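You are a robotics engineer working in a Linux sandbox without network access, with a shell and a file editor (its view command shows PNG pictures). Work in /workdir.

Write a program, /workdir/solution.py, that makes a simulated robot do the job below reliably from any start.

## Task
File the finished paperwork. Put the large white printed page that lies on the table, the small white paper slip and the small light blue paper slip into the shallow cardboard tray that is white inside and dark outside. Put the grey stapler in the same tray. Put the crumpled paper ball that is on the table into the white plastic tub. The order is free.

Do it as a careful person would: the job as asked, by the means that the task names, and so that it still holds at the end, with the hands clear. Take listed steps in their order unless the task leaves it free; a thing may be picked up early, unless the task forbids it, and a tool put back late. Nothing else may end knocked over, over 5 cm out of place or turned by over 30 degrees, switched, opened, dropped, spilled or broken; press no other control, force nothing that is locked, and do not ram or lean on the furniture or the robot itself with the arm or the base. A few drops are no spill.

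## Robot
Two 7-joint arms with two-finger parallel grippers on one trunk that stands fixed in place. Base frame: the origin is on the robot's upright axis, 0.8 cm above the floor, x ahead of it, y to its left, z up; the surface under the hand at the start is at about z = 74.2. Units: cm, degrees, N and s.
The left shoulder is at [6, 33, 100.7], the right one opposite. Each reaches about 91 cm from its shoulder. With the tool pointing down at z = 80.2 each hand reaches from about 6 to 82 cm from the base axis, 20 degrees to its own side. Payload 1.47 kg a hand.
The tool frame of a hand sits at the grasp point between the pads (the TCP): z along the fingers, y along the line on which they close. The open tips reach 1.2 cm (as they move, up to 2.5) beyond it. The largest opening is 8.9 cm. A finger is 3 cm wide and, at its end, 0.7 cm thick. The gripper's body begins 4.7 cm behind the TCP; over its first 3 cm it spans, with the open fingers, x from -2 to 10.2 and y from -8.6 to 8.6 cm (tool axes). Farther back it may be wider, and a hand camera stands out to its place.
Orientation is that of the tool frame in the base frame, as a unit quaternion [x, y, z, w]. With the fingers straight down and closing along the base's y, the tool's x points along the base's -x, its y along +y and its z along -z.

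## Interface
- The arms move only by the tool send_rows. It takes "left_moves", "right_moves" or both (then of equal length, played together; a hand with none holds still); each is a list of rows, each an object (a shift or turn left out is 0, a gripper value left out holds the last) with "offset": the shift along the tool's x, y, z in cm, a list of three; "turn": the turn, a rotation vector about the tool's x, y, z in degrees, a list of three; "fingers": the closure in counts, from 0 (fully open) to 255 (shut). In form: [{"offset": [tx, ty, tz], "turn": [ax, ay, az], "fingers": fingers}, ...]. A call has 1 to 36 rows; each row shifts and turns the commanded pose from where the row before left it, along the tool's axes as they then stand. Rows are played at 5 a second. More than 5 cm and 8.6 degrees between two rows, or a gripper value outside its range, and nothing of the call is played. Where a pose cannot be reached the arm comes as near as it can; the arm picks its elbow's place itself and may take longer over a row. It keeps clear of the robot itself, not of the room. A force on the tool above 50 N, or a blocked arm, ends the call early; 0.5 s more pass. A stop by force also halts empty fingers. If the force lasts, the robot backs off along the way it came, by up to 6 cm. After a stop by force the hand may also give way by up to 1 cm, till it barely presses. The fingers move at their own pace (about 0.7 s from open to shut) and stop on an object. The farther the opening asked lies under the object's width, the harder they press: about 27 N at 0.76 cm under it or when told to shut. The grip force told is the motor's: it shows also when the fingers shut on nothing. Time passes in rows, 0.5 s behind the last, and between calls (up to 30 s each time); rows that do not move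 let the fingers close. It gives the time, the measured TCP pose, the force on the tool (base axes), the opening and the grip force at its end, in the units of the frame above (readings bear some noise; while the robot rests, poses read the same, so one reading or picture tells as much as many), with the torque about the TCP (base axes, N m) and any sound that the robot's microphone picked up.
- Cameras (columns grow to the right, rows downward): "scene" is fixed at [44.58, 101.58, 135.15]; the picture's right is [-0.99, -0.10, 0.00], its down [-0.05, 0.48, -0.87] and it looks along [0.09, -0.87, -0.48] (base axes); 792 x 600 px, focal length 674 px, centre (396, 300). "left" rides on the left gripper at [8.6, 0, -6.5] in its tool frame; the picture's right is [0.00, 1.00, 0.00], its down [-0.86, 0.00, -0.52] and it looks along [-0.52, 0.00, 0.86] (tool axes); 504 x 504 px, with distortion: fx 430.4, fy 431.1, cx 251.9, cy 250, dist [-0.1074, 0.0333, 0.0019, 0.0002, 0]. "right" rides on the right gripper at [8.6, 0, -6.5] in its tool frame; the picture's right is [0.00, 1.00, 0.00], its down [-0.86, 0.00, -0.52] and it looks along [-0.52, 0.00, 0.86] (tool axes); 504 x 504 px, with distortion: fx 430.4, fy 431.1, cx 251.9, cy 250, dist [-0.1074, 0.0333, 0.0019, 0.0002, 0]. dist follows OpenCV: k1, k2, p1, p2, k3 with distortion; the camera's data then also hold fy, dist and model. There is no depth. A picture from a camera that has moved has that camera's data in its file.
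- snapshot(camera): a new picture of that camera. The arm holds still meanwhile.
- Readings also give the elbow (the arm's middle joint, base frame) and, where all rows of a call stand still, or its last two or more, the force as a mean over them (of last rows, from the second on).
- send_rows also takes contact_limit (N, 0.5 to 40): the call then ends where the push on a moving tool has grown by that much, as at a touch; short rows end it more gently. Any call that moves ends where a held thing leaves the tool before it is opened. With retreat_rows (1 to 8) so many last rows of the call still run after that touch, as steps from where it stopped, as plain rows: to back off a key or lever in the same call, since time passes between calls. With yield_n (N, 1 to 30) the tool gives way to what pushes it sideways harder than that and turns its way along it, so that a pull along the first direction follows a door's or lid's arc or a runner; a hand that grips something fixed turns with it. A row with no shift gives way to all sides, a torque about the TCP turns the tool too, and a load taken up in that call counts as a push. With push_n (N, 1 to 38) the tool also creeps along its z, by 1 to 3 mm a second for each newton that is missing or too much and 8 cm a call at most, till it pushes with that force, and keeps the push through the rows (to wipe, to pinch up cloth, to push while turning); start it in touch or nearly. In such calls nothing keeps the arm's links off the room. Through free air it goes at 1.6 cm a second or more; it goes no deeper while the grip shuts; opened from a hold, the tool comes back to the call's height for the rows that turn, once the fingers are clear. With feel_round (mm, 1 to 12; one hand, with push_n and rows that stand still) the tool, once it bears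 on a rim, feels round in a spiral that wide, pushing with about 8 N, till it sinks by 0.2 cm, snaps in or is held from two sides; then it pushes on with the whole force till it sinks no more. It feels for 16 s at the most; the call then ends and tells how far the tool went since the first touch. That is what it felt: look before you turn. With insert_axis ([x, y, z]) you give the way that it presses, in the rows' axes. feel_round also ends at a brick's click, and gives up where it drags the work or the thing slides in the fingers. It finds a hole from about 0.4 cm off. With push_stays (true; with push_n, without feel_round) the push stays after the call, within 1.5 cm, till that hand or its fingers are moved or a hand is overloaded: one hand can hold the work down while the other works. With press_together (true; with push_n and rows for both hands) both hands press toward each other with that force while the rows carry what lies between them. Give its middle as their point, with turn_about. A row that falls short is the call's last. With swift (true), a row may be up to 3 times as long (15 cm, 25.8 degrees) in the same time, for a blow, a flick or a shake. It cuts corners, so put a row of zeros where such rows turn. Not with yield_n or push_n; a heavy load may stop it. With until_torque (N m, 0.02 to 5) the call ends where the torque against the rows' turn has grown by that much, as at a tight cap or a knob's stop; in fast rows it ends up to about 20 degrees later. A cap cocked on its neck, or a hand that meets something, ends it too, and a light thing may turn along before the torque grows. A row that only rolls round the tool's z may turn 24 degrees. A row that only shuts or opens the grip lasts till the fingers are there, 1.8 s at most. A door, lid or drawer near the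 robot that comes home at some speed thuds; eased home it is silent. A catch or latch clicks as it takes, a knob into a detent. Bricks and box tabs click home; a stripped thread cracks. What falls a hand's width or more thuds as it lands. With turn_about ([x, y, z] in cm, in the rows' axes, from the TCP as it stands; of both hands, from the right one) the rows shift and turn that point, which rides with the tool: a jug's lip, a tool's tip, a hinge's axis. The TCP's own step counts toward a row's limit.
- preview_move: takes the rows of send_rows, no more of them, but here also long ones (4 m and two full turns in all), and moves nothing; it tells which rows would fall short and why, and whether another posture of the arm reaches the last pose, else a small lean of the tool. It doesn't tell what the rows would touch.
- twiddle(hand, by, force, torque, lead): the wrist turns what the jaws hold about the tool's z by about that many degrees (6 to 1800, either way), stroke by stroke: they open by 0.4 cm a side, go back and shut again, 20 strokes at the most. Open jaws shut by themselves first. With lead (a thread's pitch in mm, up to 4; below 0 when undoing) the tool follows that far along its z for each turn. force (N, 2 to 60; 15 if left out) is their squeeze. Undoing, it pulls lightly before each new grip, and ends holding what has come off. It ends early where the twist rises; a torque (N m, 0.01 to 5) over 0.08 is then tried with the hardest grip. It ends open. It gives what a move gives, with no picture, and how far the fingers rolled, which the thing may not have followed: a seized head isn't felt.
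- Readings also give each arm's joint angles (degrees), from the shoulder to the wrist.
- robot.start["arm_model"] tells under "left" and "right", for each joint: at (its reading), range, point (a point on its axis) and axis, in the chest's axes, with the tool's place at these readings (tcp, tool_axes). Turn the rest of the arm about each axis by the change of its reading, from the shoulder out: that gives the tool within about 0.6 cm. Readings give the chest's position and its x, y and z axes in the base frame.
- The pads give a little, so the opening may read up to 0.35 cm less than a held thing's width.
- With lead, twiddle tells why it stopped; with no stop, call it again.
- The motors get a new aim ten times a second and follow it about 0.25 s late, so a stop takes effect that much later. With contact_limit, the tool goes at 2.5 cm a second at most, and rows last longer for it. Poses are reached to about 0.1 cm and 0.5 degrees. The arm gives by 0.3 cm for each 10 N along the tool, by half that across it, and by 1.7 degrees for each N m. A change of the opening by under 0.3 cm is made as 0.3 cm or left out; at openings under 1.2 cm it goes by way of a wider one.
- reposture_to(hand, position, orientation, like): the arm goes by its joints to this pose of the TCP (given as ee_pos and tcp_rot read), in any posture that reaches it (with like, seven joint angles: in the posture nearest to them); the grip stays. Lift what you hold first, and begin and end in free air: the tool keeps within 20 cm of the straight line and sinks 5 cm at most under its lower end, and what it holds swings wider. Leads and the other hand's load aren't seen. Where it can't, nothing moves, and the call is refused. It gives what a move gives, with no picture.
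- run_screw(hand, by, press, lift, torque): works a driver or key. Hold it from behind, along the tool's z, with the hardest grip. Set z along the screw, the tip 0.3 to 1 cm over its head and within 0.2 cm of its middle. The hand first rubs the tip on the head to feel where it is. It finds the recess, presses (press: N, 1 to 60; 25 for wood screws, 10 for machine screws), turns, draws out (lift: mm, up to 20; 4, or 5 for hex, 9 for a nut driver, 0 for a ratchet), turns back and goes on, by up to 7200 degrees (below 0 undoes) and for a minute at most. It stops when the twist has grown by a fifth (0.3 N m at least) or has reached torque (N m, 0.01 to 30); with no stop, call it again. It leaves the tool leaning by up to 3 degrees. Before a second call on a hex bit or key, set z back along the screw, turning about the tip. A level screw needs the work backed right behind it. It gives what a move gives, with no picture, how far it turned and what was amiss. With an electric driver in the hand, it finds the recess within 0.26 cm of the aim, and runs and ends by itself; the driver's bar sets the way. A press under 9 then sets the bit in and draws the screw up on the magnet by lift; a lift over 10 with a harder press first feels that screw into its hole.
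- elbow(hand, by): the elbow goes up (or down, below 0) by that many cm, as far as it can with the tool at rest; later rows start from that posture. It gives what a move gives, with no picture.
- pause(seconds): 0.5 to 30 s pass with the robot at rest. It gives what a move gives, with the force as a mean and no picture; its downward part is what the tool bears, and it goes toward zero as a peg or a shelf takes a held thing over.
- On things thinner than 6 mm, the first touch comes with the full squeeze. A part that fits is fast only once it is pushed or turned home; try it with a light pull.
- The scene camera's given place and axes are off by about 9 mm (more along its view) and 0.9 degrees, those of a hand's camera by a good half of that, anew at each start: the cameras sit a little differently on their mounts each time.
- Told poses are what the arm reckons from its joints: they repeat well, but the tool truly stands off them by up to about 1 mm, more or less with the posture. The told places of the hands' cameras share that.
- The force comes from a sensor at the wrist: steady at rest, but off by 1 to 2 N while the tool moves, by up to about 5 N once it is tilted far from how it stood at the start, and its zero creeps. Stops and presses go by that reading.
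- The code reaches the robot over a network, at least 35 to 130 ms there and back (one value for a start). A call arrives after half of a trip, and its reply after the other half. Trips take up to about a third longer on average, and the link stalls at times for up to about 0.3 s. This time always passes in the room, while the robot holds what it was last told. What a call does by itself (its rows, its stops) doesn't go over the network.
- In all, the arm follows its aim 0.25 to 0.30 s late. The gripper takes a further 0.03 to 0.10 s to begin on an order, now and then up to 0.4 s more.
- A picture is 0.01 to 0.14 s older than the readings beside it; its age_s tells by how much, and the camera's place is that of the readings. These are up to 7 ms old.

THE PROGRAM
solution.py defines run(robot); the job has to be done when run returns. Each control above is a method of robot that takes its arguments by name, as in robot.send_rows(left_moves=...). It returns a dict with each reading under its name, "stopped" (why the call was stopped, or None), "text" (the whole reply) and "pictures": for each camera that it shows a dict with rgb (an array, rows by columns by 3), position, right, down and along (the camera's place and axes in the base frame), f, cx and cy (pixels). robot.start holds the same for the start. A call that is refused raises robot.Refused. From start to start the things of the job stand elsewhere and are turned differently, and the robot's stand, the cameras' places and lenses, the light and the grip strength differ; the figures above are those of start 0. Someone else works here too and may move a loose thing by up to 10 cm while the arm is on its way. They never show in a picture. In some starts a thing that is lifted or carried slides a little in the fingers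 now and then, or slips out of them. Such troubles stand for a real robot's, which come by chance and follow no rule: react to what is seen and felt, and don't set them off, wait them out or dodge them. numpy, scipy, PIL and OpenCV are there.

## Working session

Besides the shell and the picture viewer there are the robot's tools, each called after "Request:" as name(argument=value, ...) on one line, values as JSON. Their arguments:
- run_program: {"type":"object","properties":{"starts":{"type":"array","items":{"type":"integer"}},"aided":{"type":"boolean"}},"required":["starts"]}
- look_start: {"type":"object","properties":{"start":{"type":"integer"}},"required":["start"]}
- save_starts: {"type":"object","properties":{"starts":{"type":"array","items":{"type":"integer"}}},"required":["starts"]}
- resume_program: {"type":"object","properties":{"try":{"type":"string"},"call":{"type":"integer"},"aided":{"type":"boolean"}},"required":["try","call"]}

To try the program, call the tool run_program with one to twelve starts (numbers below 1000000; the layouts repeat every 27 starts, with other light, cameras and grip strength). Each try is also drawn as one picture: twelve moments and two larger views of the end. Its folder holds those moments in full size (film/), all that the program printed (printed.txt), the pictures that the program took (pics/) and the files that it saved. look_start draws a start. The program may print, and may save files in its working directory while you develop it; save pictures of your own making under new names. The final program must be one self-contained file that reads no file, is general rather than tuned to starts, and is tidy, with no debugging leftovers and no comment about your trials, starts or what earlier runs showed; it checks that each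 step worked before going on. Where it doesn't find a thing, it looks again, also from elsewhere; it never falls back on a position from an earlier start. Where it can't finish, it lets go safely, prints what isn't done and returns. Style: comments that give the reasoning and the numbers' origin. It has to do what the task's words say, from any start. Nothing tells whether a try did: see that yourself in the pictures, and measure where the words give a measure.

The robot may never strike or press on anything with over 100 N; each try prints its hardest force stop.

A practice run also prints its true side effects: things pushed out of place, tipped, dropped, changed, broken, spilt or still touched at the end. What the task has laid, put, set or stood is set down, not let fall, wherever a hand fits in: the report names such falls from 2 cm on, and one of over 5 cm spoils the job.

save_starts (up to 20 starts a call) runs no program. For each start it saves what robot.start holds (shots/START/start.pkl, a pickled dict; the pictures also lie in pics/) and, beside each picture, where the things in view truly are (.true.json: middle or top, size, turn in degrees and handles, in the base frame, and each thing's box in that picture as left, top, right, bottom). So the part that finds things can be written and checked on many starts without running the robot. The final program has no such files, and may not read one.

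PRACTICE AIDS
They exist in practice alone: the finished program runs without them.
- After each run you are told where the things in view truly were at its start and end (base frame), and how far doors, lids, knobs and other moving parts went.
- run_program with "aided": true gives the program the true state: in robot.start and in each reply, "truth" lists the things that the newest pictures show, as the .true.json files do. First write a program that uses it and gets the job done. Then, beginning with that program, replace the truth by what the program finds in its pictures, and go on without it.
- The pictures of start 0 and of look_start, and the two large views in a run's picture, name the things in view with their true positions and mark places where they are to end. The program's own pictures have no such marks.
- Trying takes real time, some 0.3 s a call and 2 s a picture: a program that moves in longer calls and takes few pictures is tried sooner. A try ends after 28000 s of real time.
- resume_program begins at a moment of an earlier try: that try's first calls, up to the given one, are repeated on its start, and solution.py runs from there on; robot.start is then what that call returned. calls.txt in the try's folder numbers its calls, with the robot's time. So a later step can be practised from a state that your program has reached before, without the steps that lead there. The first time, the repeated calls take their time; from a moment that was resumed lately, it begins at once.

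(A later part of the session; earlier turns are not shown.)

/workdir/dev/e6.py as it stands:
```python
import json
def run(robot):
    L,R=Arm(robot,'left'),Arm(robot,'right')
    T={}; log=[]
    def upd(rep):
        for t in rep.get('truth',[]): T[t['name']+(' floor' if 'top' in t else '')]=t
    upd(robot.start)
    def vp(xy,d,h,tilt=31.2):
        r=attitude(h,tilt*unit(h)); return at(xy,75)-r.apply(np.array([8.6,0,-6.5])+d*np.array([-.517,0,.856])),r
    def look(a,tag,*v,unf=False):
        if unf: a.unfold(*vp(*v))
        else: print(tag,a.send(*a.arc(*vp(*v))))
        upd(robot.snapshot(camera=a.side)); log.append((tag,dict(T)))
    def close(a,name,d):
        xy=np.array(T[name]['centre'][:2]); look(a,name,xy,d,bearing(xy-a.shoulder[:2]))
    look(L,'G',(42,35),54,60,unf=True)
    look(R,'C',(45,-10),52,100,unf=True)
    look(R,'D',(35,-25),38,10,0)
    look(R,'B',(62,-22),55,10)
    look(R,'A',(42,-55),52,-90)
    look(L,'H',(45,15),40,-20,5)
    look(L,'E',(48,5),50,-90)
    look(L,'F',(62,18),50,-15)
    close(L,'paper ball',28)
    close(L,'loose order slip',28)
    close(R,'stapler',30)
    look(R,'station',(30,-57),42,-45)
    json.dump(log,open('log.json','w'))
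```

View /workdir/dev/o.jpg

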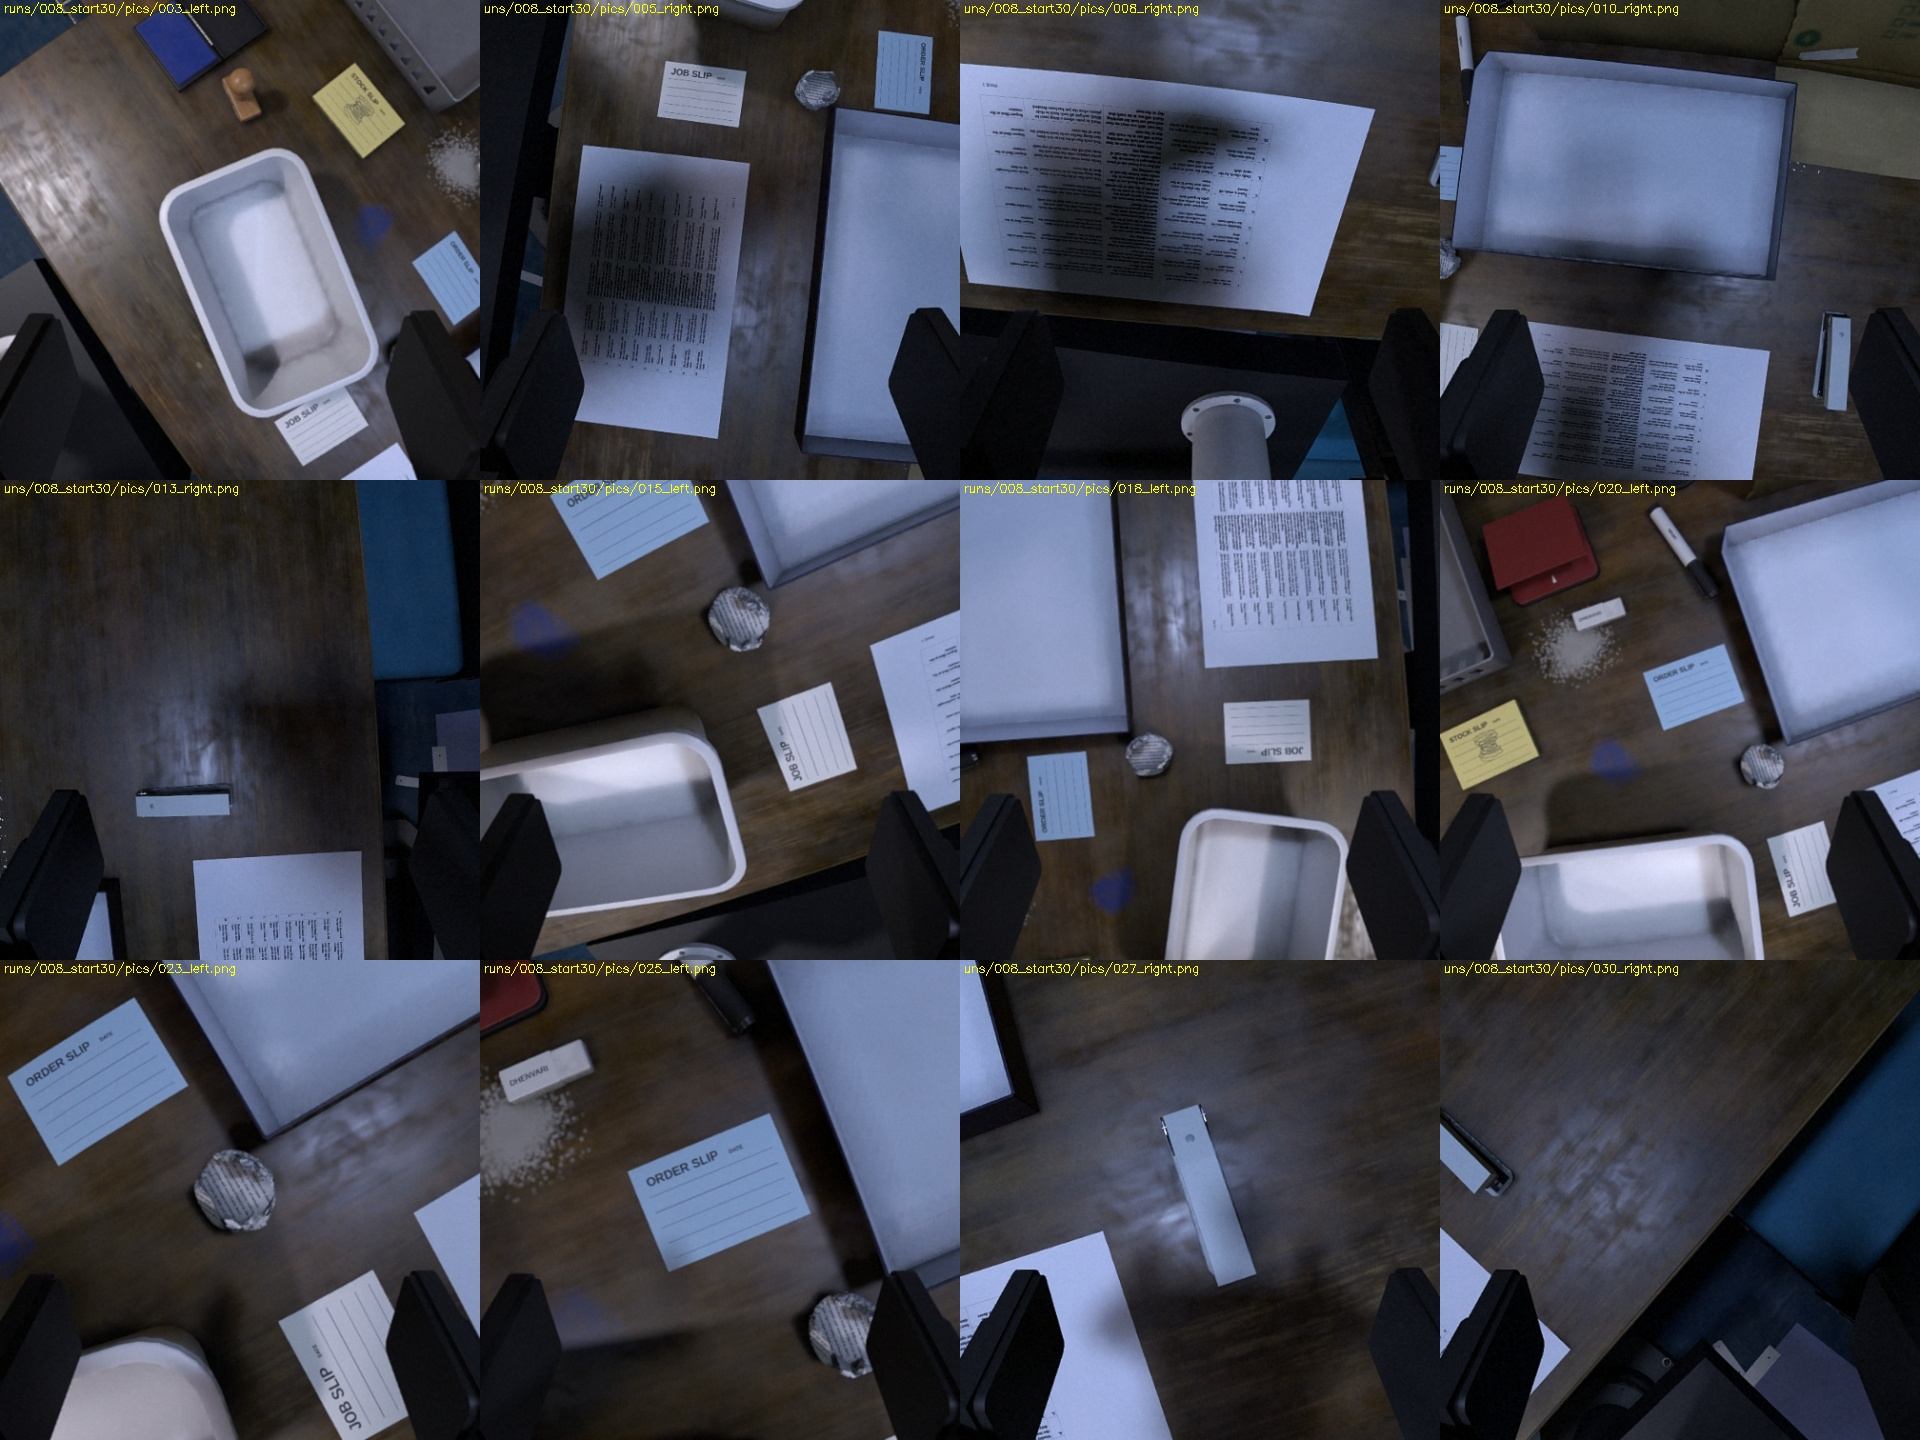

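```bash
cd /workdir; cat > dev/quiet.py <<'E'
import builtins
def print(*a):
    with open('dbg.txt','a') as f: builtins.print(*a,file=f)
E
cat dev/quiet.py dev/p1_arm.py dev/e6.py > solution.py
```

```text
(no output)
```

Request:
run_program(starts=[5,7,12,13,21,23,26,35,44,52,64,69], aided=true)

```text
start 5: the program ran to its end; ended at 35 s after 24 calls; force stops 0; side effects: none; picture: runs/009_start5/film.png
truly, at the start (base frame, cm): first printed page middle [37.7, -36.7, 74.6], its own corners [[50.8, -20.5, 74.6], [29.4, -17.7, 74.6], [24.7, -52.9, 74.9], [46.1, -55.8, 74.7]], 100% lying open; cardboard tray top [70.6, -37.7, 74.8], turned 173.0 degrees; loose job slip middle [44.8, -11.4, 74.6], its own corners [[39.1, -14.3, 74.6], [49.5, -15.9, 74.6], [50.6, -8.6, 74.6], [40.2, -6.9, 74.6]], 100% lying open; loose order slip middle [71.4, -8.6, 74.6], its own corners [[68.2, -3.0, 74.6], [67.2, -13.4, 74.6], [74.5, -14.2, 74.6], [75.6, -3.7, 74.6]], 100% lying open; stapler middle [45.3, -63.9, 75.3], turned -97.0 degrees; paper ball middle [71.2, 3.7, 76.6], turned -119.0 degrees; white tub middle [42.4, 17.7, 79.5], turned -146.0 degrees; rubber stamp middle [65.3, 28.4, 78.4], turned -107.0 degrees
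truly, at the end (base frame, cm): first printed page middle [37.7, -36.7, 74.6], its own corners [[50.8, -20.5, 74.6], [29.4, -17.7, 74.6], [24.7, -52.9, 74.9], [46.1, -55.8, 74.7]], 100% lying open; cardboard tray top [70.6, -37.7, 74.8], turned 173.0 degrees; loose job slip middle [44.8, -11.4, 74.6], its own corners [[39.1, -14.3, 74.6], [49.5, -15.9, 74.6], [50.6, -8.6, 74.6], [40.2, -6.9, 74.6]], 100% lying open; loose order slip middle [71.4, -8.6, 74.6], its own corners [[68.2, -3.0, 74.6], [67.2, -13.4, 74.6], [74.5, -14.2, 74.6], [75.6, -3.7, 74.6]], 100% lying open; stapler middle [45.3, -63.9, 75.3], turned -97.0 degrees; paper ball middle [71.2, 3.7, 76.6], turned -119.0 degrees; white tub middle [42.4, 17.7, 79.5], turned -146.0 degrees; eraser middle [84.2, -2.1, 75.1], turned -97.0 degrees; marker pen middle [86.8, -14.5, 75.4], turned -172.0 degrees; punch lever middle [93.7, 0.7, 80.1], turned to -0.0 degrees (shut 0.0, open 17.0); slip pad middle [76.0, 17.0, 74.9], turned -92.0 degrees; hole punch middle [93.9, 0.7, 76.5], turned -95.0 degrees; stapler arm middle [45.2, -63.8, 78.5], turned to -0.0 degrees (shut 0.0, open 5.0); cardboard tray middle [71.0, -36.9, 77.0], turned 173.0 degrees; pen pot middle [98.4, -18.4, 79.4], turned 173.0 degrees; glue stick middle [102.9, -10.4, 79.4], turned 173.0 degrees
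truly, parts that move: stapler arm turns from 0 (shut) to 5 (open) degrees: -0 at the start, -0 to -0 on the way, -0 at the end; staple carrier turns from 0 (shut) to 10 (open) degrees: -0 at the start, -0 to -0 on the way, -0 at the end; ink pad lid turns from 0 (shut) to 178 (open) degrees: 178 at the start, 178 to 178 on the way, 178 at the end; punch lever turns from 0 (shut) to 17 (open) degrees: -0 at the start, -0 to -0 on the way, -0 at the end

start 7: the program ran to its end; ended at 33 s after 24 calls; force stops 0; side effects: none; picture: runs/009_start7/film.png
truly, at the start (base frame, cm): first printed page middle [35.5, -24.3, 75.3], its own corners [[45.6, -6.0, 75.3], [24.0, -6.9, 75.3], [25.4, -42.5, 75.6], [47.0, -41.6, 75.4]], 100% lying open; cardboard tray top [68.0, -19.5, 75.5], turned -177.0 degrees; loose job slip middle [38.1, 1.9, 75.3], its own corners [[32.9, -1.9, 75.3], [43.4, -1.7, 75.3], [43.3, 5.7, 75.3], [32.8, 5.5, 75.3]], 100% lying open; loose order slip middle [63.8, 9.3, 75.3], its own corners [[59.7, 14.2, 75.3], [60.4, 3.8, 75.3], [67.8, 4.3, 75.3], [67.1, 14.8, 75.3]], 100% lying open; stapler middle [47.6, -49.7, 76.0], turned -87.0 degrees; paper ball middle [64.2, 21.2, 77.3], turned 35.0 degrees; white tub middle [31.1, 27.6, 80.2], turned -21.0 degrees
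truly, at the end (base frame, cm): first printed page middle [35.5, -24.3, 75.3], its own corners [[45.6, -6.0, 75.3], [24.0, -6.9, 75.3], [25.4, -42.5, 75.6], [47.0, -41.6, 75.4]], 100% lying open; cardboard tray top [68.0, -19.5, 75.5], turned -177.0 degrees; loose job slip middle [38.1, 1.9, 75.3], its own corners [[32.9, -1.9, 75.3], [43.4, -1.7, 75.3], [43.3, 5.7, 75.3], [32.8, 5.5, 75.3]], 100% lying open; loose order slip middle [63.8, 9.3, 75.3], its own corners [[59.7, 14.2, 75.3], [60.4, 3.8, 75.3], [67.8, 4.3, 75.3], [67.1, 14.8, 75.3]], 100% lying open; stapler middle [47.6, -49.7, 76.0], turned -87.0 degrees; paper ball middle [64.2, 21.2, 77.3], turned 35.0 degrees; white tub middle [31.1, 27.6, 80.2], turned -21.0 degrees; eraser middle [75.3, 17.9, 75.8], turned -87.0 degrees; marker pen middle [80.0, 6.1, 76.1], turned -162.0 degrees; punch lever middle [84.2, 22.3, 80.8], turned to -0.0 degrees (shut 0.0, open 17.0); hole punch middle [84.3, 22.3, 77.2], turned -85.0 degrees; stapler arm middle [47.5, -49.7, 79.2], turned to -0.0 degrees (shut 0.0, open 5.0); cardboard tray middle [68.3, -18.6, 77.7], turned -177.0 degrees; staple magazine middle [45.9, -49.8, 77.6], slid to 0.0 (shut 0.0, open 6.0); pen pot middle [92.1, 4.2, 80.1], turned -177.0 degrees; staple carrier middle [47.6, -49.7, 78.0], turned to -0.0 degrees (shut 0.0, open 10.0)
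truly, parts that move: stapler arm turns from 0 (shut) to 5 (open) degrees: -0 at the start, -0 to -0 on the way, -0 at the end; staple carrier turns from 0 (shut) to 10 (open) degrees: -0 at the start, -0 to -0 on the way, -0 at the end; staple magazine slides from 0 (shut) to 60 (open) mm: 0 at the start, 0 to 0 on the way, 0 at the end; punch lever turns from 0 (shut) to 17 (open) degrees: -0 at the start, -0 to -0 on the way, -0 at the end

start 12: the program ran to its end; ended at 36 s after 24 calls; force stops 0; side effects: none; picture: runs/009_start12/film.png
truly, at the start (base frame, cm): first printed page middle [36.5, -17.9, 74.3], its own corners [[46.9, 0.2, 74.3], [25.3, -0.3, 74.3], [26.1, -35.9, 74.6], [47.7, -35.4, 74.4]], 100% lying open; cardboard tray top [69.1, -13.7, 74.5], turned -178.0 degrees; loose job slip middle [39.6, 8.3, 74.3], its own corners [[34.3, 4.6, 74.3], [44.8, 4.6, 74.3], [44.8, 12.0, 74.3], [34.3, 12.0, 74.3]], 100% lying open; loose order slip middle [65.3, 15.2, 74.3], its own corners [[61.4, 20.2, 74.3], [61.9, 9.7, 74.3], [69.3, 10.1, 74.3], [68.8, 20.6, 74.3]], 100% lying open; stapler middle [48.2, -43.5, 75.0], turned -88.0 degrees; paper ball middle [31.5, 4.5, 76.3], turned 48.0 degrees; white tub middle [41.6, 32.1, 79.2], turned -173.0 degrees
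truly, at the end (base frame, cm): first printed page middle [36.5, -17.9, 74.3], its own corners [[46.9, 0.2, 74.3], [25.3, -0.3, 74.3], [26.1, -35.9, 74.6], [47.7, -35.4, 74.4]], 100% lying open; cardboard tray top [69.1, -13.7, 74.5], turned -178.0 degrees; loose job slip middle [39.6, 8.3, 74.3], its own corners [[34.3, 4.6, 74.3], [44.8, 4.6, 74.3], [44.8, 12.0, 74.3], [34.3, 12.0, 74.3]], 100% lying open; loose order slip middle [65.3, 15.2, 74.3], its own corners [[61.4, 20.2, 74.3], [61.9, 9.7, 74.3], [69.3, 10.1, 74.3], [68.8, 20.6, 74.3]], 100% lying open; stapler middle [48.2, -43.5, 75.0], turned -88.0 degrees; paper ball middle [31.5, 4.5, 76.3], turned 48.0 degrees; white tub middle [41.6, 32.1, 79.2], turned -173.0 degrees; eraser middle [77.1, 23.6, 74.8], turned -88.0 degrees; marker pen middle [81.5, 11.7, 75.1], turned -163.0 degrees; punch lever middle [86.0, 27.8, 79.8], turned to -0.0 degrees (shut 0.0, open 17.0); slip pad middle [66.0, 41.2, 74.6], turned -83.0 degrees; hole punch middle [86.1, 27.8, 76.2], turned -86.0 degrees; cardboard tray middle [69.3, -12.8, 76.7], turned -178.0 degrees; pen pot middle [93.6, 9.6, 79.1], turned -178.0 degrees; stapler arm middle [48.1, -43.5, 78.2], turned to -0.0 degrees (shut 0.0, open 5.0); staple magazine middle [46.5, -43.5, 76.6], slid to 0.0 (shut 0.0, open 6.0)
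truly, parts that move: stapler arm turns from 0 (shut) to 5 (open) degrees: -0 at the start, -0 to -0 on the way, -0 at the end; staple carrier turns from 0 (shut) to 10 (open) degrees: -0 at the start, -0 to -0 on the way, -0 at the end; staple magazine slides from 0 (shut) to 60 (open) mm: 0 at the start, 0 to 0 on the way, 0 at the end; punch lever turns from 0 (shut) to 17 (open) degrees: -0 at the start, -0 to -0 on the way, -0 at the end

start 13: the program ran to its end; ended at 34 s after 24 calls; force stops 0; side effects: none; picture: runs/009_start13/film.png
truly, at the start (base frame, cm): first printed page middle [43.0, -17.5, 74.2], its own corners [[55.5, -0.8, 74.2], [34.0, 1.3, 74.2], [30.5, -34.1, 74.6], [51.9, -36.3, 74.4]], 100% lying open; cardboard tray top [75.8, -17.3, 74.5], turned 175.0 degrees; loose job slip middle [49.2, 8.1, 74.3], its own corners [[43.5, 5.0, 74.2], [53.9, 3.8, 74.2], [54.8, 11.1, 74.2], [44.4, 12.4, 74.2]], 100% lying open; loose order slip middle [75.6, 11.8, 74.3], its own corners [[72.3, 17.3, 74.2], [71.5, 6.8, 74.2], [78.9, 6.3, 74.2], [79.7, 16.8, 74.2]], 100% lying open; stapler middle [51.5, -44.3, 75.0], turned -95.0 degrees; paper ball middle [60.1, 11.6, 76.2], turned -21.0 degrees; white tub middle [54.9, 32.7, 79.2], turned 173.0 degrees
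truly, at the end (base frame, cm): first printed page middle [43.0, -17.5, 74.2], its own corners [[55.5, -0.8, 74.2], [34.0, 1.3, 74.2], [30.5, -34.1, 74.6], [51.9, -36.3, 74.4]], 100% lying open; cardboard tray top [75.8, -17.3, 74.5], turned 175.0 degrees; loose job slip middle [49.2, 8.1, 74.3], its own corners [[43.5, 5.0, 74.2], [53.9, 3.8, 74.2], [54.8, 11.1, 74.2], [44.4, 12.4, 74.2]], 100% lying open; loose order slip middle [75.6, 11.8, 74.3], its own corners [[72.3, 17.3, 74.2], [71.5, 6.8, 74.2], [78.9, 6.3, 74.2], [79.7, 16.8, 74.2]], 100% lying open; stapler middle [51.5, -44.3, 75.0], turned -95.0 degrees; paper ball middle [60.1, 11.6, 76.2], turned -21.0 degrees; white tub middle [54.9, 32.7, 79.2], turned 173.0 degrees; eraser middle [88.2, 18.7, 74.8], turned -95.0 degrees; marker pen middle [91.2, 6.4, 75.1], turned -170.0 degrees; punch lever middle [97.6, 21.9, 79.7], turned to -0.0 degrees (shut 0.0, open 17.0); slip pad middle [79.4, 37.6, 74.6], turned -90.0 degrees; hole punch middle [97.8, 21.9, 76.2], turned -93.0 degrees; cardboard tray middle [76.2, -16.5, 76.7], turned 175.0 degrees; pen pot middle [102.9, 2.9, 79.1], turned 175.0 degrees; glue stick middle [107.2, 11.1, 79.1], turned 175.0 degrees; stapler arm middle [51.4, -44.3, 78.2], turned to -0.0 degrees (shut 0.0, open 5.0)
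truly, parts that move: stapler arm turns from 0 (shut) to 5 (open) degrees: -0 at the start, -0 to -0 on the way, -0 at the end; staple magazine slides from 0 (shut) to 60 (open) mm: 0 at the start, 0 to 0 on the way, 0 at the end; staple carrier turns from 0 (shut) to 10 (open) degrees: -0 at the start, -0 to -0 on the way, -0 at the end; punch lever turns from 0 (shut) to 17 (open) degrees: -0 at the start, -0 to -0 on the way, -0 at the end

start 21: the program ran to its end; ended at 33 s after 24 calls; force stops 0; side effects: none; picture: runs/009_start21/film.png
truly, at the start (base frame, cm): first printed page middle [34.1, -27.3, 75.9], its own corners [[45.7, -10.0, 75.9], [24.1, -9.0, 75.9], [22.5, -44.6, 76.2], [44.1, -45.5, 76.1]], 100% lying open; cardboard tray top [66.9, -25.3, 76.2], turned 178.0 degrees; loose job slip middle [38.9, -1.4, 75.9], its own corners [[33.4, -4.8, 75.9], [43.9, -5.5, 75.9], [44.4, 1.9, 75.9], [33.9, 2.6, 75.9]], 100% lying open; loose order slip middle [65.1, 3.7, 75.9], its own corners [[61.5, 9.0, 75.9], [61.3, -1.5, 75.9], [68.7, -1.6, 75.9], [68.9, 8.9, 75.9]], 100% lying open; stapler middle [44.0, -53.6, 76.7], turned -92.0 degrees; paper ball middle [48.9, 21.1, 77.9], turned -87.0 degrees; white tub middle [36.1, 28.5, 80.9], turned 85.0 degrees; rubber stamp middle [55.8, 40.1, 79.8], turned -102.0 degrees
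truly, at the end (base frame, cm): first printed page middle [34.1, -27.3, 75.9], its own corners [[45.7, -10.0, 75.9], [24.1, -9.0, 75.9], [22.5, -44.6, 76.2], [44.1, -45.5, 76.1]], 100% lying open; cardboard tray top [66.9, -25.3, 76.2], turned 178.0 degrees; loose job slip middle [38.9, -1.4, 75.9], its own corners [[33.4, -4.8, 75.9], [43.9, -5.5, 75.9], [44.4, 1.9, 75.9], [33.9, 2.6, 75.9]], 100% lying open; loose order slip middle [65.1, 3.7, 75.9], its own corners [[61.5, 9.0, 75.9], [61.3, -1.5, 75.9], [68.7, -1.6, 75.9], [68.9, 8.9, 75.9]], 100% lying open; stapler middle [44.0, -53.6, 76.7], turned -92.0 degrees; paper ball middle [48.9, 21.1, 77.9], turned -87.0 degrees; white tub middle [36.1, 28.5, 80.9], turned 85.0 degrees; eraser middle [77.4, 11.3, 76.5], turned -92.0 degrees; marker pen middle [81.0, -0.8, 76.8], turned -167.0 degrees; punch lever middle [86.6, 15.0, 81.4], turned to -0.0 degrees (shut 0.0, open 17.0); slip pad middle [67.5, 29.7, 76.3], turned -87.0 degrees; hole punch middle [86.7, 15.0, 77.9], turned -90.0 degrees; stapler arm middle [43.9, -53.6, 79.9], turned to -0.0 degrees (shut 0.0, open 5.0); staple carrier middle [44.0, -53.6, 78.7], turned to -0.0 degrees (shut 0.0, open 10.0); cardboard tray middle [67.2, -24.5, 78.3], turned 178.0 degrees; pen pot middle [92.9, -3.7, 80.8], turned 178.0 degrees
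truly, parts that move: stapler arm turns from 0 (shut) to 5 (open) degrees: -0 at the start, -0 to -0 on the way, -0 at the end; staple carrier turns from 0 (shut) to 10 (open) degrees: -0 at the start, -0 to -0 on the way, -0 at the end; staple magazine slides from 0 (shut) to 60 (open) mm: 0 at the start, 0 to 0 on the way, 0 at the end; punch lever turns from 0 (shut) to 17 (open) degrees: -0 at the start, -0 to -0 on the way, -0 at the end; ink pad lid turns from 0 (shut) to 178 (open) degrees: 178 at the start, 178 to 178 on the way, 178 at the end

start 23: the program ran to its end; ended at 34 s after 24 calls; force stops 0; side effects: none; picture: runs/009_start23/film.png
truly, at the start (base frame, cm): first printed page middle [35.1, -38.2, 75.9], its own corners [[47.3, -21.4, 75.9], [25.8, -19.6, 75.9], [22.9, -55.0, 76.3], [44.4, -56.8, 76.1]], 100% lying open; cardboard tray top [68.0, -37.5, 76.2], turned 176.0 degrees; loose job slip middle [40.9, -12.5, 76.0], its own corners [[35.3, -15.7, 75.9], [45.7, -16.8, 75.9], [46.5, -9.4, 75.9], [36.1, -8.3, 75.9]], 100% lying open; loose order slip middle [67.3, -8.4, 76.0], its own corners [[63.8, -3.0, 75.9], [63.3, -13.4, 75.9], [70.7, -13.8, 75.9], [71.2, -3.3, 75.9]], 100% lying open; stapler middle [44.0, -64.9, 76.7], turned -94.0 degrees; paper ball middle [68.4, 0.2, 77.9], turned 86.0 degrees; white tub middle [48.2, 8.5, 80.9], turned 34.0 degrees
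truly, at the end (base frame, cm): first printed page middle [35.1, -38.2, 75.9], its own corners [[47.3, -21.4, 75.9], [25.8, -19.6, 75.9], [22.9, -55.0, 76.3], [44.4, -56.8, 76.1]], 100% lying open; cardboard tray top [68.0, -37.5, 76.2], turned 176.0 degrees; loose job slip middle [40.9, -12.5, 76.0], its own corners [[35.3, -15.7, 75.9], [45.7, -16.8, 75.9], [46.5, -9.4, 75.9], [36.1, -8.3, 75.9]], 100% lying open; loose order slip middle [67.3, -8.4, 76.0], its own corners [[63.8, -3.0, 75.9], [63.3, -13.4, 75.9], [70.7, -13.8, 75.9], [71.2, -3.3, 75.9]], 100% lying open; stapler middle [44.0, -64.9, 76.7], turned -94.0 degrees; paper ball middle [68.4, 0.2, 77.9], turned 86.0 degrees; white tub middle [48.2, 8.5, 80.9], turned 34.0 degrees; eraser middle [79.8, -1.3, 76.5], turned -94.0 degrees; marker pen middle [82.9, -13.5, 76.8], turned -169.0 degrees; punch lever middle [89.1, 2.0, 81.4], turned to -0.0 degrees (shut 0.0, open 17.0); slip pad middle [70.6, 17.4, 76.3], turned -89.0 degrees; hole punch middle [89.3, 2.0, 77.9], turned -92.0 degrees; stapler arm middle [43.9, -64.9, 79.9], turned to -0.0 degrees (shut 0.0, open 5.0); staple carrier middle [44.0, -64.9, 78.7], turned to -0.0 degrees (shut 0.0, open 10.0); cardboard tray middle [68.3, -36.6, 78.4], turned 176.0 degrees
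truly, parts that move: stapler arm turns from 0 (shut) to 5 (open) degrees: -0 at the start, -0 to -0 on the way, -0 at the end; staple carrier turns from 0 (shut) to 10 (open) degrees: -0 at the start, -0 to -0 on the way, -0 at the end; ink pad lid turns from 0 (shut) to 178 (open) degrees: 178 at the start, 178 to 178 on the way, 178 at the end; punch lever turns from 0 (shut) to 17 (open) degrees: -0 at the start, -0 to -0 on the way, -0 at the end

start 26: the program ran to its end; ended at 37 s after 24 calls; force stops 0; side effects: none; picture: runs/009_start26/film.png
truly, at the start (base frame, cm): first printed page middle [32.8, -23.5, 75.7], its own corners [[43.7, -5.8, 75.7], [22.1, -5.6, 75.7], [21.8, -41.2, 76.0], [43.4, -41.4, 75.9]], 100% lying open; cardboard tray top [65.5, -20.4, 76.0], turned -180.0 degrees; loose job slip middle [36.7, 2.5, 75.7], its own corners [[31.3, -1.1, 75.7], [41.8, -1.4, 75.7], [42.1, 6.0, 75.7], [31.6, 6.3, 75.7]], 100% lying open; loose order slip middle [62.7, 8.5, 75.7], its own corners [[58.9, 13.7, 75.7], [59.1, 3.2, 75.7], [66.5, 3.4, 75.7], [66.3, 13.9, 75.7]], 100% lying open; stapler middle [43.6, -49.5, 76.5], turned -90.0 degrees; paper ball middle [44.1, -0.4, 77.7], turned -21.0 degrees; white tub middle [42.0, 24.5, 80.7], turned -176.0 degrees; cardboard tray middle [65.8, -19.6, 78.1], turned -180.0 degrees; stapler arm middle [43.5, -49.5, 79.7], turned to -0.0 degrees (shut 0.0, open 5.0); staple carrier middle [43.6, -49.5, 78.5], turned to -0.0 degrees (shut 0.0, open 10.0); staple magazine middle [41.9, -49.5, 78.1], slid to 0.0 (shut 0.0, open 6.0)
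truly, at the end (base frame, cm): first printed page middle [32.8, -23.5, 75.7], its own corners [[43.7, -5.8, 75.7], [22.1, -5.6, 75.7], [21.8, -41.2, 76.0], [43.4, -41.4, 75.9]], 100% lying open; cardboard tray top [65.5, -20.4, 76.0], turned -180.0 degrees; loose job slip middle [36.7, 2.5, 75.7], its own corners [[31.3, -1.1, 75.7], [41.8, -1.4, 75.7], [42.1, 6.0, 75.7], [31.6, 6.3, 75.7]], 100% lying open; loose order slip middle [62.7, 8.5, 75.7], its own corners [[58.9, 13.7, 75.7], [59.1, 3.2, 75.7], [66.5, 3.4, 75.7], [66.3, 13.9, 75.7]], 100% lying open; stapler middle [43.6, -49.5, 76.5], turned -90.0 degrees; paper ball middle [44.1, -0.4, 77.7], turned -21.0 degrees; white tub middle [42.0, 24.5, 80.7], turned -176.0 degrees; eraser middle [74.7, 16.6, 76.3], turned -90.0 degrees; marker pen middle [78.7, 4.6, 76.6], turned -165.0 degrees; punch lever middle [83.7, 20.5, 81.2], turned to -0.0 degrees (shut 0.0, open 17.0); slip pad middle [64.1, 34.5, 76.1], turned -85.0 degrees; hole punch middle [83.9, 20.6, 77.7], turned -88.0 degrees; stapler arm middle [43.5, -49.5, 79.7], turned to -0.0 degrees (shut 0.0, open 5.0); staple magazine middle [41.9, -49.5, 78.1], slid to 0.0 (shut 0.0, open 6.0); staple carrier middle [43.6, -49.5, 78.5], turned to -0.0 degrees (shut 0.0, open 10.0); cardboard tray middle [65.8, -19.6, 78.1], turned -180.0 degrees
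truly, parts that move: stapler arm turns from 0 (shut) to 5 (open) degrees: -0 at the start, -0 to -0 on the way, -0 at the end; staple carrier turns from 0 (shut) to 10 (open) degrees: -0 at the start, -0 to -0 on the way, -0 at the end; staple magazine slides from 0 (shut) to 60 (open) mm: 0 at the start, 0 to 0 on the way, 0 at the end; punch lever turns from 0 (shut) to 17 (open) degrees: -0 at the start, -0 to -0 on the way, -0 at the end

start 35: the program ran to its end; ended at 34 s after 24 calls; force stops 0; side effects: none; picture: runs/009_start35/film.png
truly, at the start (base frame, cm): first printed page middle [41.9, -13.2, 75.0], its own corners [[51.0, 5.6, 75.0], [29.5, 3.5, 75.0], [32.8, -31.9, 75.3], [54.3, -29.9, 75.1]], 100% lying open; cardboard tray top [74.1, -6.6, 75.3], turned -174.0 degrees; loose job slip middle [43.1, 13.1, 75.0], its own corners [[38.1, 9.0, 75.0], [48.6, 9.8, 75.0], [48.0, 17.2, 75.0], [37.6, 16.4, 75.0]], 100% lying open; loose order slip middle [68.3, 21.9, 75.0], its own corners [[64.0, 26.6, 75.0], [65.3, 16.2, 75.0], [72.6, 17.1, 75.0], [71.3, 27.5, 75.0]], 100% lying open; stapler middle [55.4, -37.9, 75.8], turned -84.0 degrees; paper ball middle [52.7, 12.0, 77.0], turned 58.0 degrees; white tub middle [34.9, 44.1, 80.0], turned 4.0 degrees
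truly, at the end (base frame, cm): first printed page middle [41.9, -13.2, 75.0], its own corners [[51.0, 5.6, 75.0], [29.5, 3.5, 75.0], [32.8, -31.9, 75.3], [54.3, -29.9, 75.1]], 100% lying open; cardboard tray top [74.1, -6.6, 75.3], turned -174.0 degrees; loose job slip middle [43.1, 13.1, 75.0], its own corners [[38.1, 9.0, 75.0], [48.6, 9.8, 75.0], [48.0, 17.2, 75.0], [37.6, 16.4, 75.0]], 100% lying open; loose order slip middle [68.3, 21.9, 75.0], its own corners [[64.0, 26.6, 75.0], [65.3, 16.2, 75.0], [72.6, 17.1, 75.0], [71.3, 27.5, 75.0]], 100% lying open; stapler middle [55.4, -37.9, 75.8], turned -84.0 degrees; paper ball middle [52.7, 12.0, 77.0], turned 58.0 degrees; white tub middle [34.9, 44.1, 80.0], turned 4.0 degrees; eraser middle [79.4, 31.1, 75.5], turned -84.0 degrees; marker pen middle [84.6, 19.6, 75.9], turned -159.0 degrees; punch lever middle [88.0, 36.0, 80.5], turned to -0.0 degrees (shut 0.0, open 17.0); slip pad middle [67.0, 47.9, 75.4], turned -79.0 degrees; hole punch middle [88.1, 36.0, 77.0], turned -82.0 degrees; cardboard tray middle [74.3, -5.8, 77.4], turned -174.0 degrees; pen pot middle [96.8, 18.4, 79.9], turned -174.0 degrees; glue stick middle [99.4, 27.2, 79.8], turned -174.0 degrees; rubber stamp middle [54.0, 56.5, 78.9], turned -94.0 degrees
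truly, parts that move: stapler arm turns from 0 (shut) to 5 (open) degrees: -0 at the start, -0 to -0 on the way, -0 at the end; staple magazine slides from 0 (shut) to 60 (open) mm: 0 at the start, 0 to 0 on the way, 0 at the end; staple carrier turns from 0 (shut) to 10 (open) degrees: -0 at the start, -0 to -0 on the way, -0 at the end; punch lever turns from 0 (shut) to 17 (open) degrees: -0 at the start, -0 to -0 on the way, -0 at the end

start 44: the program ran to its end; ended at 35 s after 24 calls; force stops 0; side effects: none; picture: runs/009_start44/film.png
truly, at the start (base frame, cm): first printed page middle [40.3, -23.1, 74.7], its own corners [[52.7, -6.4, 74.7], [31.2, -4.4, 74.7], [27.9, -39.8, 75.1], [49.4, -41.8, 74.9]], 100% lying open; cardboard tray top [73.2, -22.7, 75.0], turned 175.0 degrees; loose job slip middle [46.3, 2.5, 74.8], its own corners [[40.7, -0.6, 74.7], [51.1, -1.8, 74.7], [52.0, 5.5, 74.7], [41.6, 6.8, 74.8]], 100% lying open; loose order slip middle [72.7, 6.4, 74.8], its own corners [[69.4, 11.8, 74.7], [68.7, 1.4, 74.7], [76.1, 0.9, 74.7], [76.8, 11.4, 74.7]], 100% lying open; stapler middle [48.9, -49.9, 75.5], turned -95.0 degrees; paper ball middle [56.4, 0.2, 76.8], turned -172.0 degrees; white tub middle [53.8, 23.7, 79.7], turned -143.0 degrees; stapler arm middle [48.8, -49.9, 78.7], turned to -0.0 degrees (shut 0.0, open 5.0); staple carrier middle [48.9, -49.9, 77.5], turned to -0.0 degrees (shut 0.0, open 10.0)
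truly, at the end (base frame, cm): first printed page middle [40.3, -23.1, 74.7], its own corners [[52.7, -6.4, 74.7], [31.2, -4.4, 74.7], [27.9, -39.8, 75.1], [49.4, -41.8, 74.9]], 100% lying open; cardboard tray top [73.2, -22.7, 75.0], turned 175.0 degrees; loose job slip middle [46.3, 2.5, 74.8], its own corners [[40.7, -0.6, 74.7], [51.1, -1.8, 74.7], [52.0, 5.5, 74.7], [41.6, 6.8, 74.8]], 100% lying open; loose order slip middle [72.7, 6.4, 74.8], its own corners [[69.4, 11.8, 74.7], [68.7, 1.4, 74.7], [76.1, 0.9, 74.7], [76.8, 11.4, 74.7]], 100% lying open; stapler middle [48.9, -49.9, 75.5], turned -95.0 degrees; paper ball middle [56.4, 0.2, 76.8], turned -172.0 degrees; white tub middle [53.8, 23.7, 79.7], turned -143.0 degrees; eraser middle [85.3, 13.4, 75.3], turned -95.0 degrees; marker pen middle [88.4, 1.1, 75.6], turned -170.0 degrees; punch lever middle [94.7, 16.6, 80.2], turned to -0.0 degrees (shut 0.0, open 17.0); slip pad middle [76.4, 32.2, 75.1], turned -90.0 degrees; hole punch middle [94.8, 16.6, 76.7], turned -93.0 degrees; cardboard tray middle [73.5, -21.9, 77.2], turned 175.0 degrees; stapler arm middle [48.8, -49.9, 78.7], turned to -0.0 degrees (shut 0.0, open 5.0); staple magazine middle [47.3, -49.8, 77.1], slid to 0.0 (shut 0.0, open 6.0); staple carrier middle [48.9, -49.9, 77.5], turned to -0.0 degrees (shut 0.0, open 10.0)
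truly, parts that move: stapler arm turns from 0 (shut) to 5 (open) degrees: -0 at the start, -0 to -0 on the way, -0 at the end; staple carrier turns from 0 (shut) to 10 (open) degrees: -0 at the start, -0 to -0 on the way, -0 at the end; punch lever turns from 0 (shut) to 17 (open) degrees: -0 at the start, -0 to -0 on the way, -0 at the end; staple magazine slides from 0 (shut) to 60 (open) mm: 0 at the start, 0 to 0 on the way, 0 at the end

start 52: the program ran to its end; ended at 34 s after 24 calls; force stops 0; side effects: none; picture: runs/009_start52/film.png
truly, at the start (base frame, cm): first printed page middle [36.3, -28.1, 75.3], its own corners [[48.4, -11.2, 75.3], [26.8, -9.6, 75.3], [24.2, -45.1, 75.6], [45.7, -46.7, 75.4]], 100% lying open; cardboard tray top [69.2, -27.1, 75.6], turned 176.0 degrees; loose job slip middle [41.9, -2.4, 75.3], its own corners [[36.3, -5.6, 75.3], [46.7, -6.6, 75.3], [47.4, 0.7, 75.3], [37.0, 1.8, 75.3]], 100% lying open; loose order slip middle [68.2, 2.0, 75.3], its own corners [[64.7, 7.4, 75.3], [64.3, -3.1, 75.3], [71.6, -3.4, 75.3], [72.1, 7.0, 75.3]], 100% lying open; stapler middle [45.5, -54.8, 76.0], turned -94.0 degrees; paper ball middle [67.4, 16.0, 77.3], turned 3.0 degrees; white tub middle [39.7, 18.5, 80.2], turned -77.0 degrees
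truly, at the end (base frame, cm): first printed page middle [36.3, -28.1, 75.3], its own corners [[48.4, -11.2, 75.3], [26.8, -9.6, 75.3], [24.2, -45.1, 75.6], [45.7, -46.7, 75.4]], 100% lying open; cardboard tray top [69.2, -27.1, 75.6], turned 176.0 degrees; loose job slip middle [41.9, -2.4, 75.3], its own corners [[36.3, -5.6, 75.3], [46.7, -6.6, 75.3], [47.4, 0.7, 75.3], [37.0, 1.8, 75.3]], 100% lying open; loose order slip middle [68.2, 2.0, 75.3], its own corners [[64.7, 7.4, 75.3], [64.3, -3.1, 75.3], [71.6, -3.4, 75.3], [72.1, 7.0, 75.3]], 100% lying open; stapler middle [45.5, -54.8, 76.0], turned -94.0 degrees; paper ball middle [67.4, 16.0, 77.3], turned 3.0 degrees; white tub middle [39.7, 18.5, 80.2], turned -77.0 degrees; eraser middle [80.7, 9.2, 75.8], turned -94.0 degrees; marker pen middle [83.9, -3.0, 76.2], turned -169.0 degrees; punch lever middle [89.9, 12.6, 80.8], turned to -0.0 degrees (shut 0.0, open 17.0); slip pad middle [71.3, 27.8, 75.6], turned -89.0 degrees; hole punch middle [90.1, 12.6, 77.2], turned -92.0 degrees; stapler arm middle [45.3, -54.7, 79.2], turned to -0.0 degrees (shut 0.0, open 5.0); cardboard tray middle [69.5, -26.3, 77.7], turned 176.0 degrees; pen pot middle [95.7, -6.2, 80.1], turned 176.0 degrees; rubber stamp middle [59.9, 38.5, 79.1], turned -104.0 degrees
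truly, parts that move: stapler arm turns from 0 (shut) to 5 (open) degrees: -0 at the start, -0 to -0 on the way, -0 at the end; staple carrier turns from 0 (shut) to 10 (open) degrees: -0 at the start, -0 to -0 on the way, -0 at the end; staple magazine slides from 0 (shut) to 60 (open) mm: 0 at the start, 0 to 0 on the way, 0 at the end; punch lever turns from 0 (shut) to 17 (open) degrees: -0 at the start, -0 to -0 on the way, -0 at the end; ink pad lid turns from 0 (shut) to 178 (open) degrees: 178 at the start, 178 to 178 on the way, 178 at the end

start 64: the program ran to its end; ended at 35 s after 24 calls; force stops 0; side effects: none; picture: runs/009_start64/film.png
truly, at the start (base frame, cm): first printed page middle [35.9, -19.1, 74.6], its own corners [[47.6, -1.8, 74.6], [26.0, -0.7, 74.6], [24.2, -36.3, 74.9], [45.8, -37.4, 74.8]], 100% lying open; cardboard tray top [68.8, -17.3, 74.9], turned 178.0 degrees; loose job slip middle [40.9, 6.8, 74.6], its own corners [[35.4, 3.5, 74.6], [45.9, 2.7, 74.6], [46.4, 10.1, 74.6], [35.9, 10.8, 74.6]], 100% lying open; loose order slip middle [67.1, 11.8, 74.6], its own corners [[63.5, 17.1, 74.6], [63.3, 6.6, 74.6], [70.7, 6.5, 74.6], [70.9, 17.0, 74.6]], 100% lying open; stapler middle [45.7, -45.4, 75.4], turned -92.0 degrees; paper ball middle [31.5, 11.5, 76.6], turned -177.0 degrees; white tub middle [43.6, 24.8, 79.6], turned 173.0 degrees
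truly, at the end (base frame, cm): first printed page middle [35.9, -19.1, 74.6], its own corners [[47.6, -1.8, 74.6], [26.0, -0.7, 74.6], [24.2, -36.3, 74.9], [45.8, -37.4, 74.8]], 100% lying open; cardboard tray top [68.8, -17.3, 74.9], turned 178.0 degrees; loose job slip middle [40.9, 6.8, 74.6], its own corners [[35.4, 3.5, 74.6], [45.9, 2.7, 74.6], [46.4, 10.1, 74.6], [35.9, 10.8, 74.6]], 100% lying open; loose order slip middle [67.1, 11.8, 74.6], its own corners [[63.5, 17.1, 74.6], [63.3, 6.6, 74.6], [70.7, 6.5, 74.6], [70.9, 17.0, 74.6]], 100% lying open; stapler middle [45.7, -45.4, 75.4], turned -92.0 degrees; paper ball middle [31.5, 11.5, 76.6], turned -177.0 degrees; white tub middle [43.6, 24.8, 79.6], turned 173.0 degrees; eraser middle [79.4, 19.3, 75.2], turned -92.0 degrees; marker pen middle [82.9, 7.2, 75.5], turned -167.0 degrees; punch lever middle [88.6, 22.9, 80.1], turned to -0.0 degrees (shut 0.0, open 17.0); slip pad middle [69.6, 37.7, 75.0], turned -87.0 degrees; hole punch middle [88.7, 22.9, 76.6], turned -90.0 degrees; stapler arm middle [45.6, -45.4, 78.6], turned to -0.0 degrees (shut 0.0, open 5.0); cardboard tray middle [69.1, -16.4, 77.0], turned 178.0 degrees; staple magazine middle [44.0, -45.4, 77.0], slid to 0.0 (shut 0.0, open 6.0); staple carrier middle [45.7, -45.4, 77.4], turned to -0.0 degrees (shut 0.0, open 10.0)
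truly, parts that move: stapler arm turns from 0 (shut) to 5 (open) degrees: -0 at the start, -0 to -0 on the way, -0 at the end; staple carrier turns from 0 (shut) to 10 (open) degrees: -0 at the start, -0 to -0 on the way, -0 at the end; staple magazine slides from 0 (shut) to 60 (open) mm: 0 at the start, 0 to 0 on the way, 0 at the end; punch lever turns from 0 (shut) to 17 (open) degrees: -0 at the start, -0 to -0 on the way, -0 at the end

start 69: the program ran to its end; ended at 33 s after 24 calls; force stops 0; side effects: none; picture: runs/009_start69/film.png
truly, at the start (base frame, cm): first printed page middle [33.8, -24.7, 74.3], its own corners [[45.4, -7.4, 74.3], [23.8, -6.4, 74.3], [22.3, -42.0, 74.7], [43.8, -42.9, 74.5]], 100% lying open; cardboard tray top [63.4, -24.5, 74.6], turned -7.0 degrees; loose job slip middle [38.6, 1.2, 74.4], its own corners [[33.2, -2.2, 74.3], [43.6, -2.9, 74.3], [44.1, 4.5, 74.3], [33.7, 5.2, 74.4]], 100% lying open; loose order slip middle [64.8, 6.4, 74.4], its own corners [[61.2, 11.7, 74.3], [61.0, 1.2, 74.3], [68.4, 1.1, 74.3], [68.6, 11.6, 74.3]], 100% lying open; stapler middle [43.8, -51.0, 75.1], turned -92.0 degrees; paper ball middle [51.1, 7.7, 76.4], turned -174.0 degrees; white tub middle [33.6, 32.6, 79.3], turned 26.0 degrees; rubber stamp middle [55.5, 42.7, 78.2], turned -102.0 degrees; slip pad middle [67.2, 32.3, 74.7], turned -87.0 degrees
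truly, at the end (base frame, cm): first printed page middle [33.8, -24.7, 74.3], its own corners [[45.4, -7.4, 74.3], [23.8, -6.4, 74.3], [22.3, -42.0, 74.7], [43.8, -42.9, 74.5]], 100% lying open; cardboard tray top [63.4, -24.5, 74.6], turned -7.0 degrees; loose job slip middle [38.6, 1.2, 74.4], its own corners [[33.2, -2.2, 74.3], [43.6, -2.9, 74.3], [44.1, 4.5, 74.3], [33.7, 5.2, 74.4]], 100% lying open; loose order slip middle [64.8, 6.4, 74.4], its own corners [[61.2, 11.7, 74.3], [61.0, 1.2, 74.3], [68.4, 1.1, 74.3], [68.6, 11.6, 74.3]], 100% lying open; stapler middle [43.8, -51.0, 75.1], turned -92.0 degrees; paper ball middle [51.1, 7.7, 76.4], turned -174.0 degrees; white tub middle [33.6, 32.6, 79.3], turned 26.0 degrees; eraser middle [77.1, 14.0, 74.9], turned -92.0 degrees; marker pen middle [80.7, 1.9, 75.2], turned -167.0 degrees; punch lever middle [86.3, 17.6, 79.8], turned to -0.0 degrees (shut 0.0, open 17.0); slip pad middle [67.2, 32.3, 74.7], turned -87.0 degrees; hole punch middle [86.4, 17.6, 76.3], turned -90.0 degrees; stapler arm middle [43.7, -51.0, 78.3], turned to -0.0 degrees (shut 0.0, open 5.0); staple magazine middle [42.1, -50.9, 76.7], slid to 0.0 (shut 0.0, open 6.0); staple carrier middle [43.8, -51.0, 77.1], turned to -0.0 degrees (shut 0.0, open 10.0); cardboard tray middle [63.0, -25.3, 76.8], turned -7.0 degrees
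truly, parts that move: stapler arm turns from 0 (shut) to 5 (open) degrees: -0 at the start, -0 to -0 on the way, -0 at the end; staple carrier turns from 0 (shut) to 10 (open) degrees: -0 at the start, -0 to -0 on the way, -0 at the end; staple magazine slides from 0 (shut) to 60 (open) mm: 0 at the start, 0 to 0 on the way, 0 at the end; punch lever turns from 0 (shut) to 17 (open) degrees: -0 at the start, -0 to -0 on the way, -0 at the end
```

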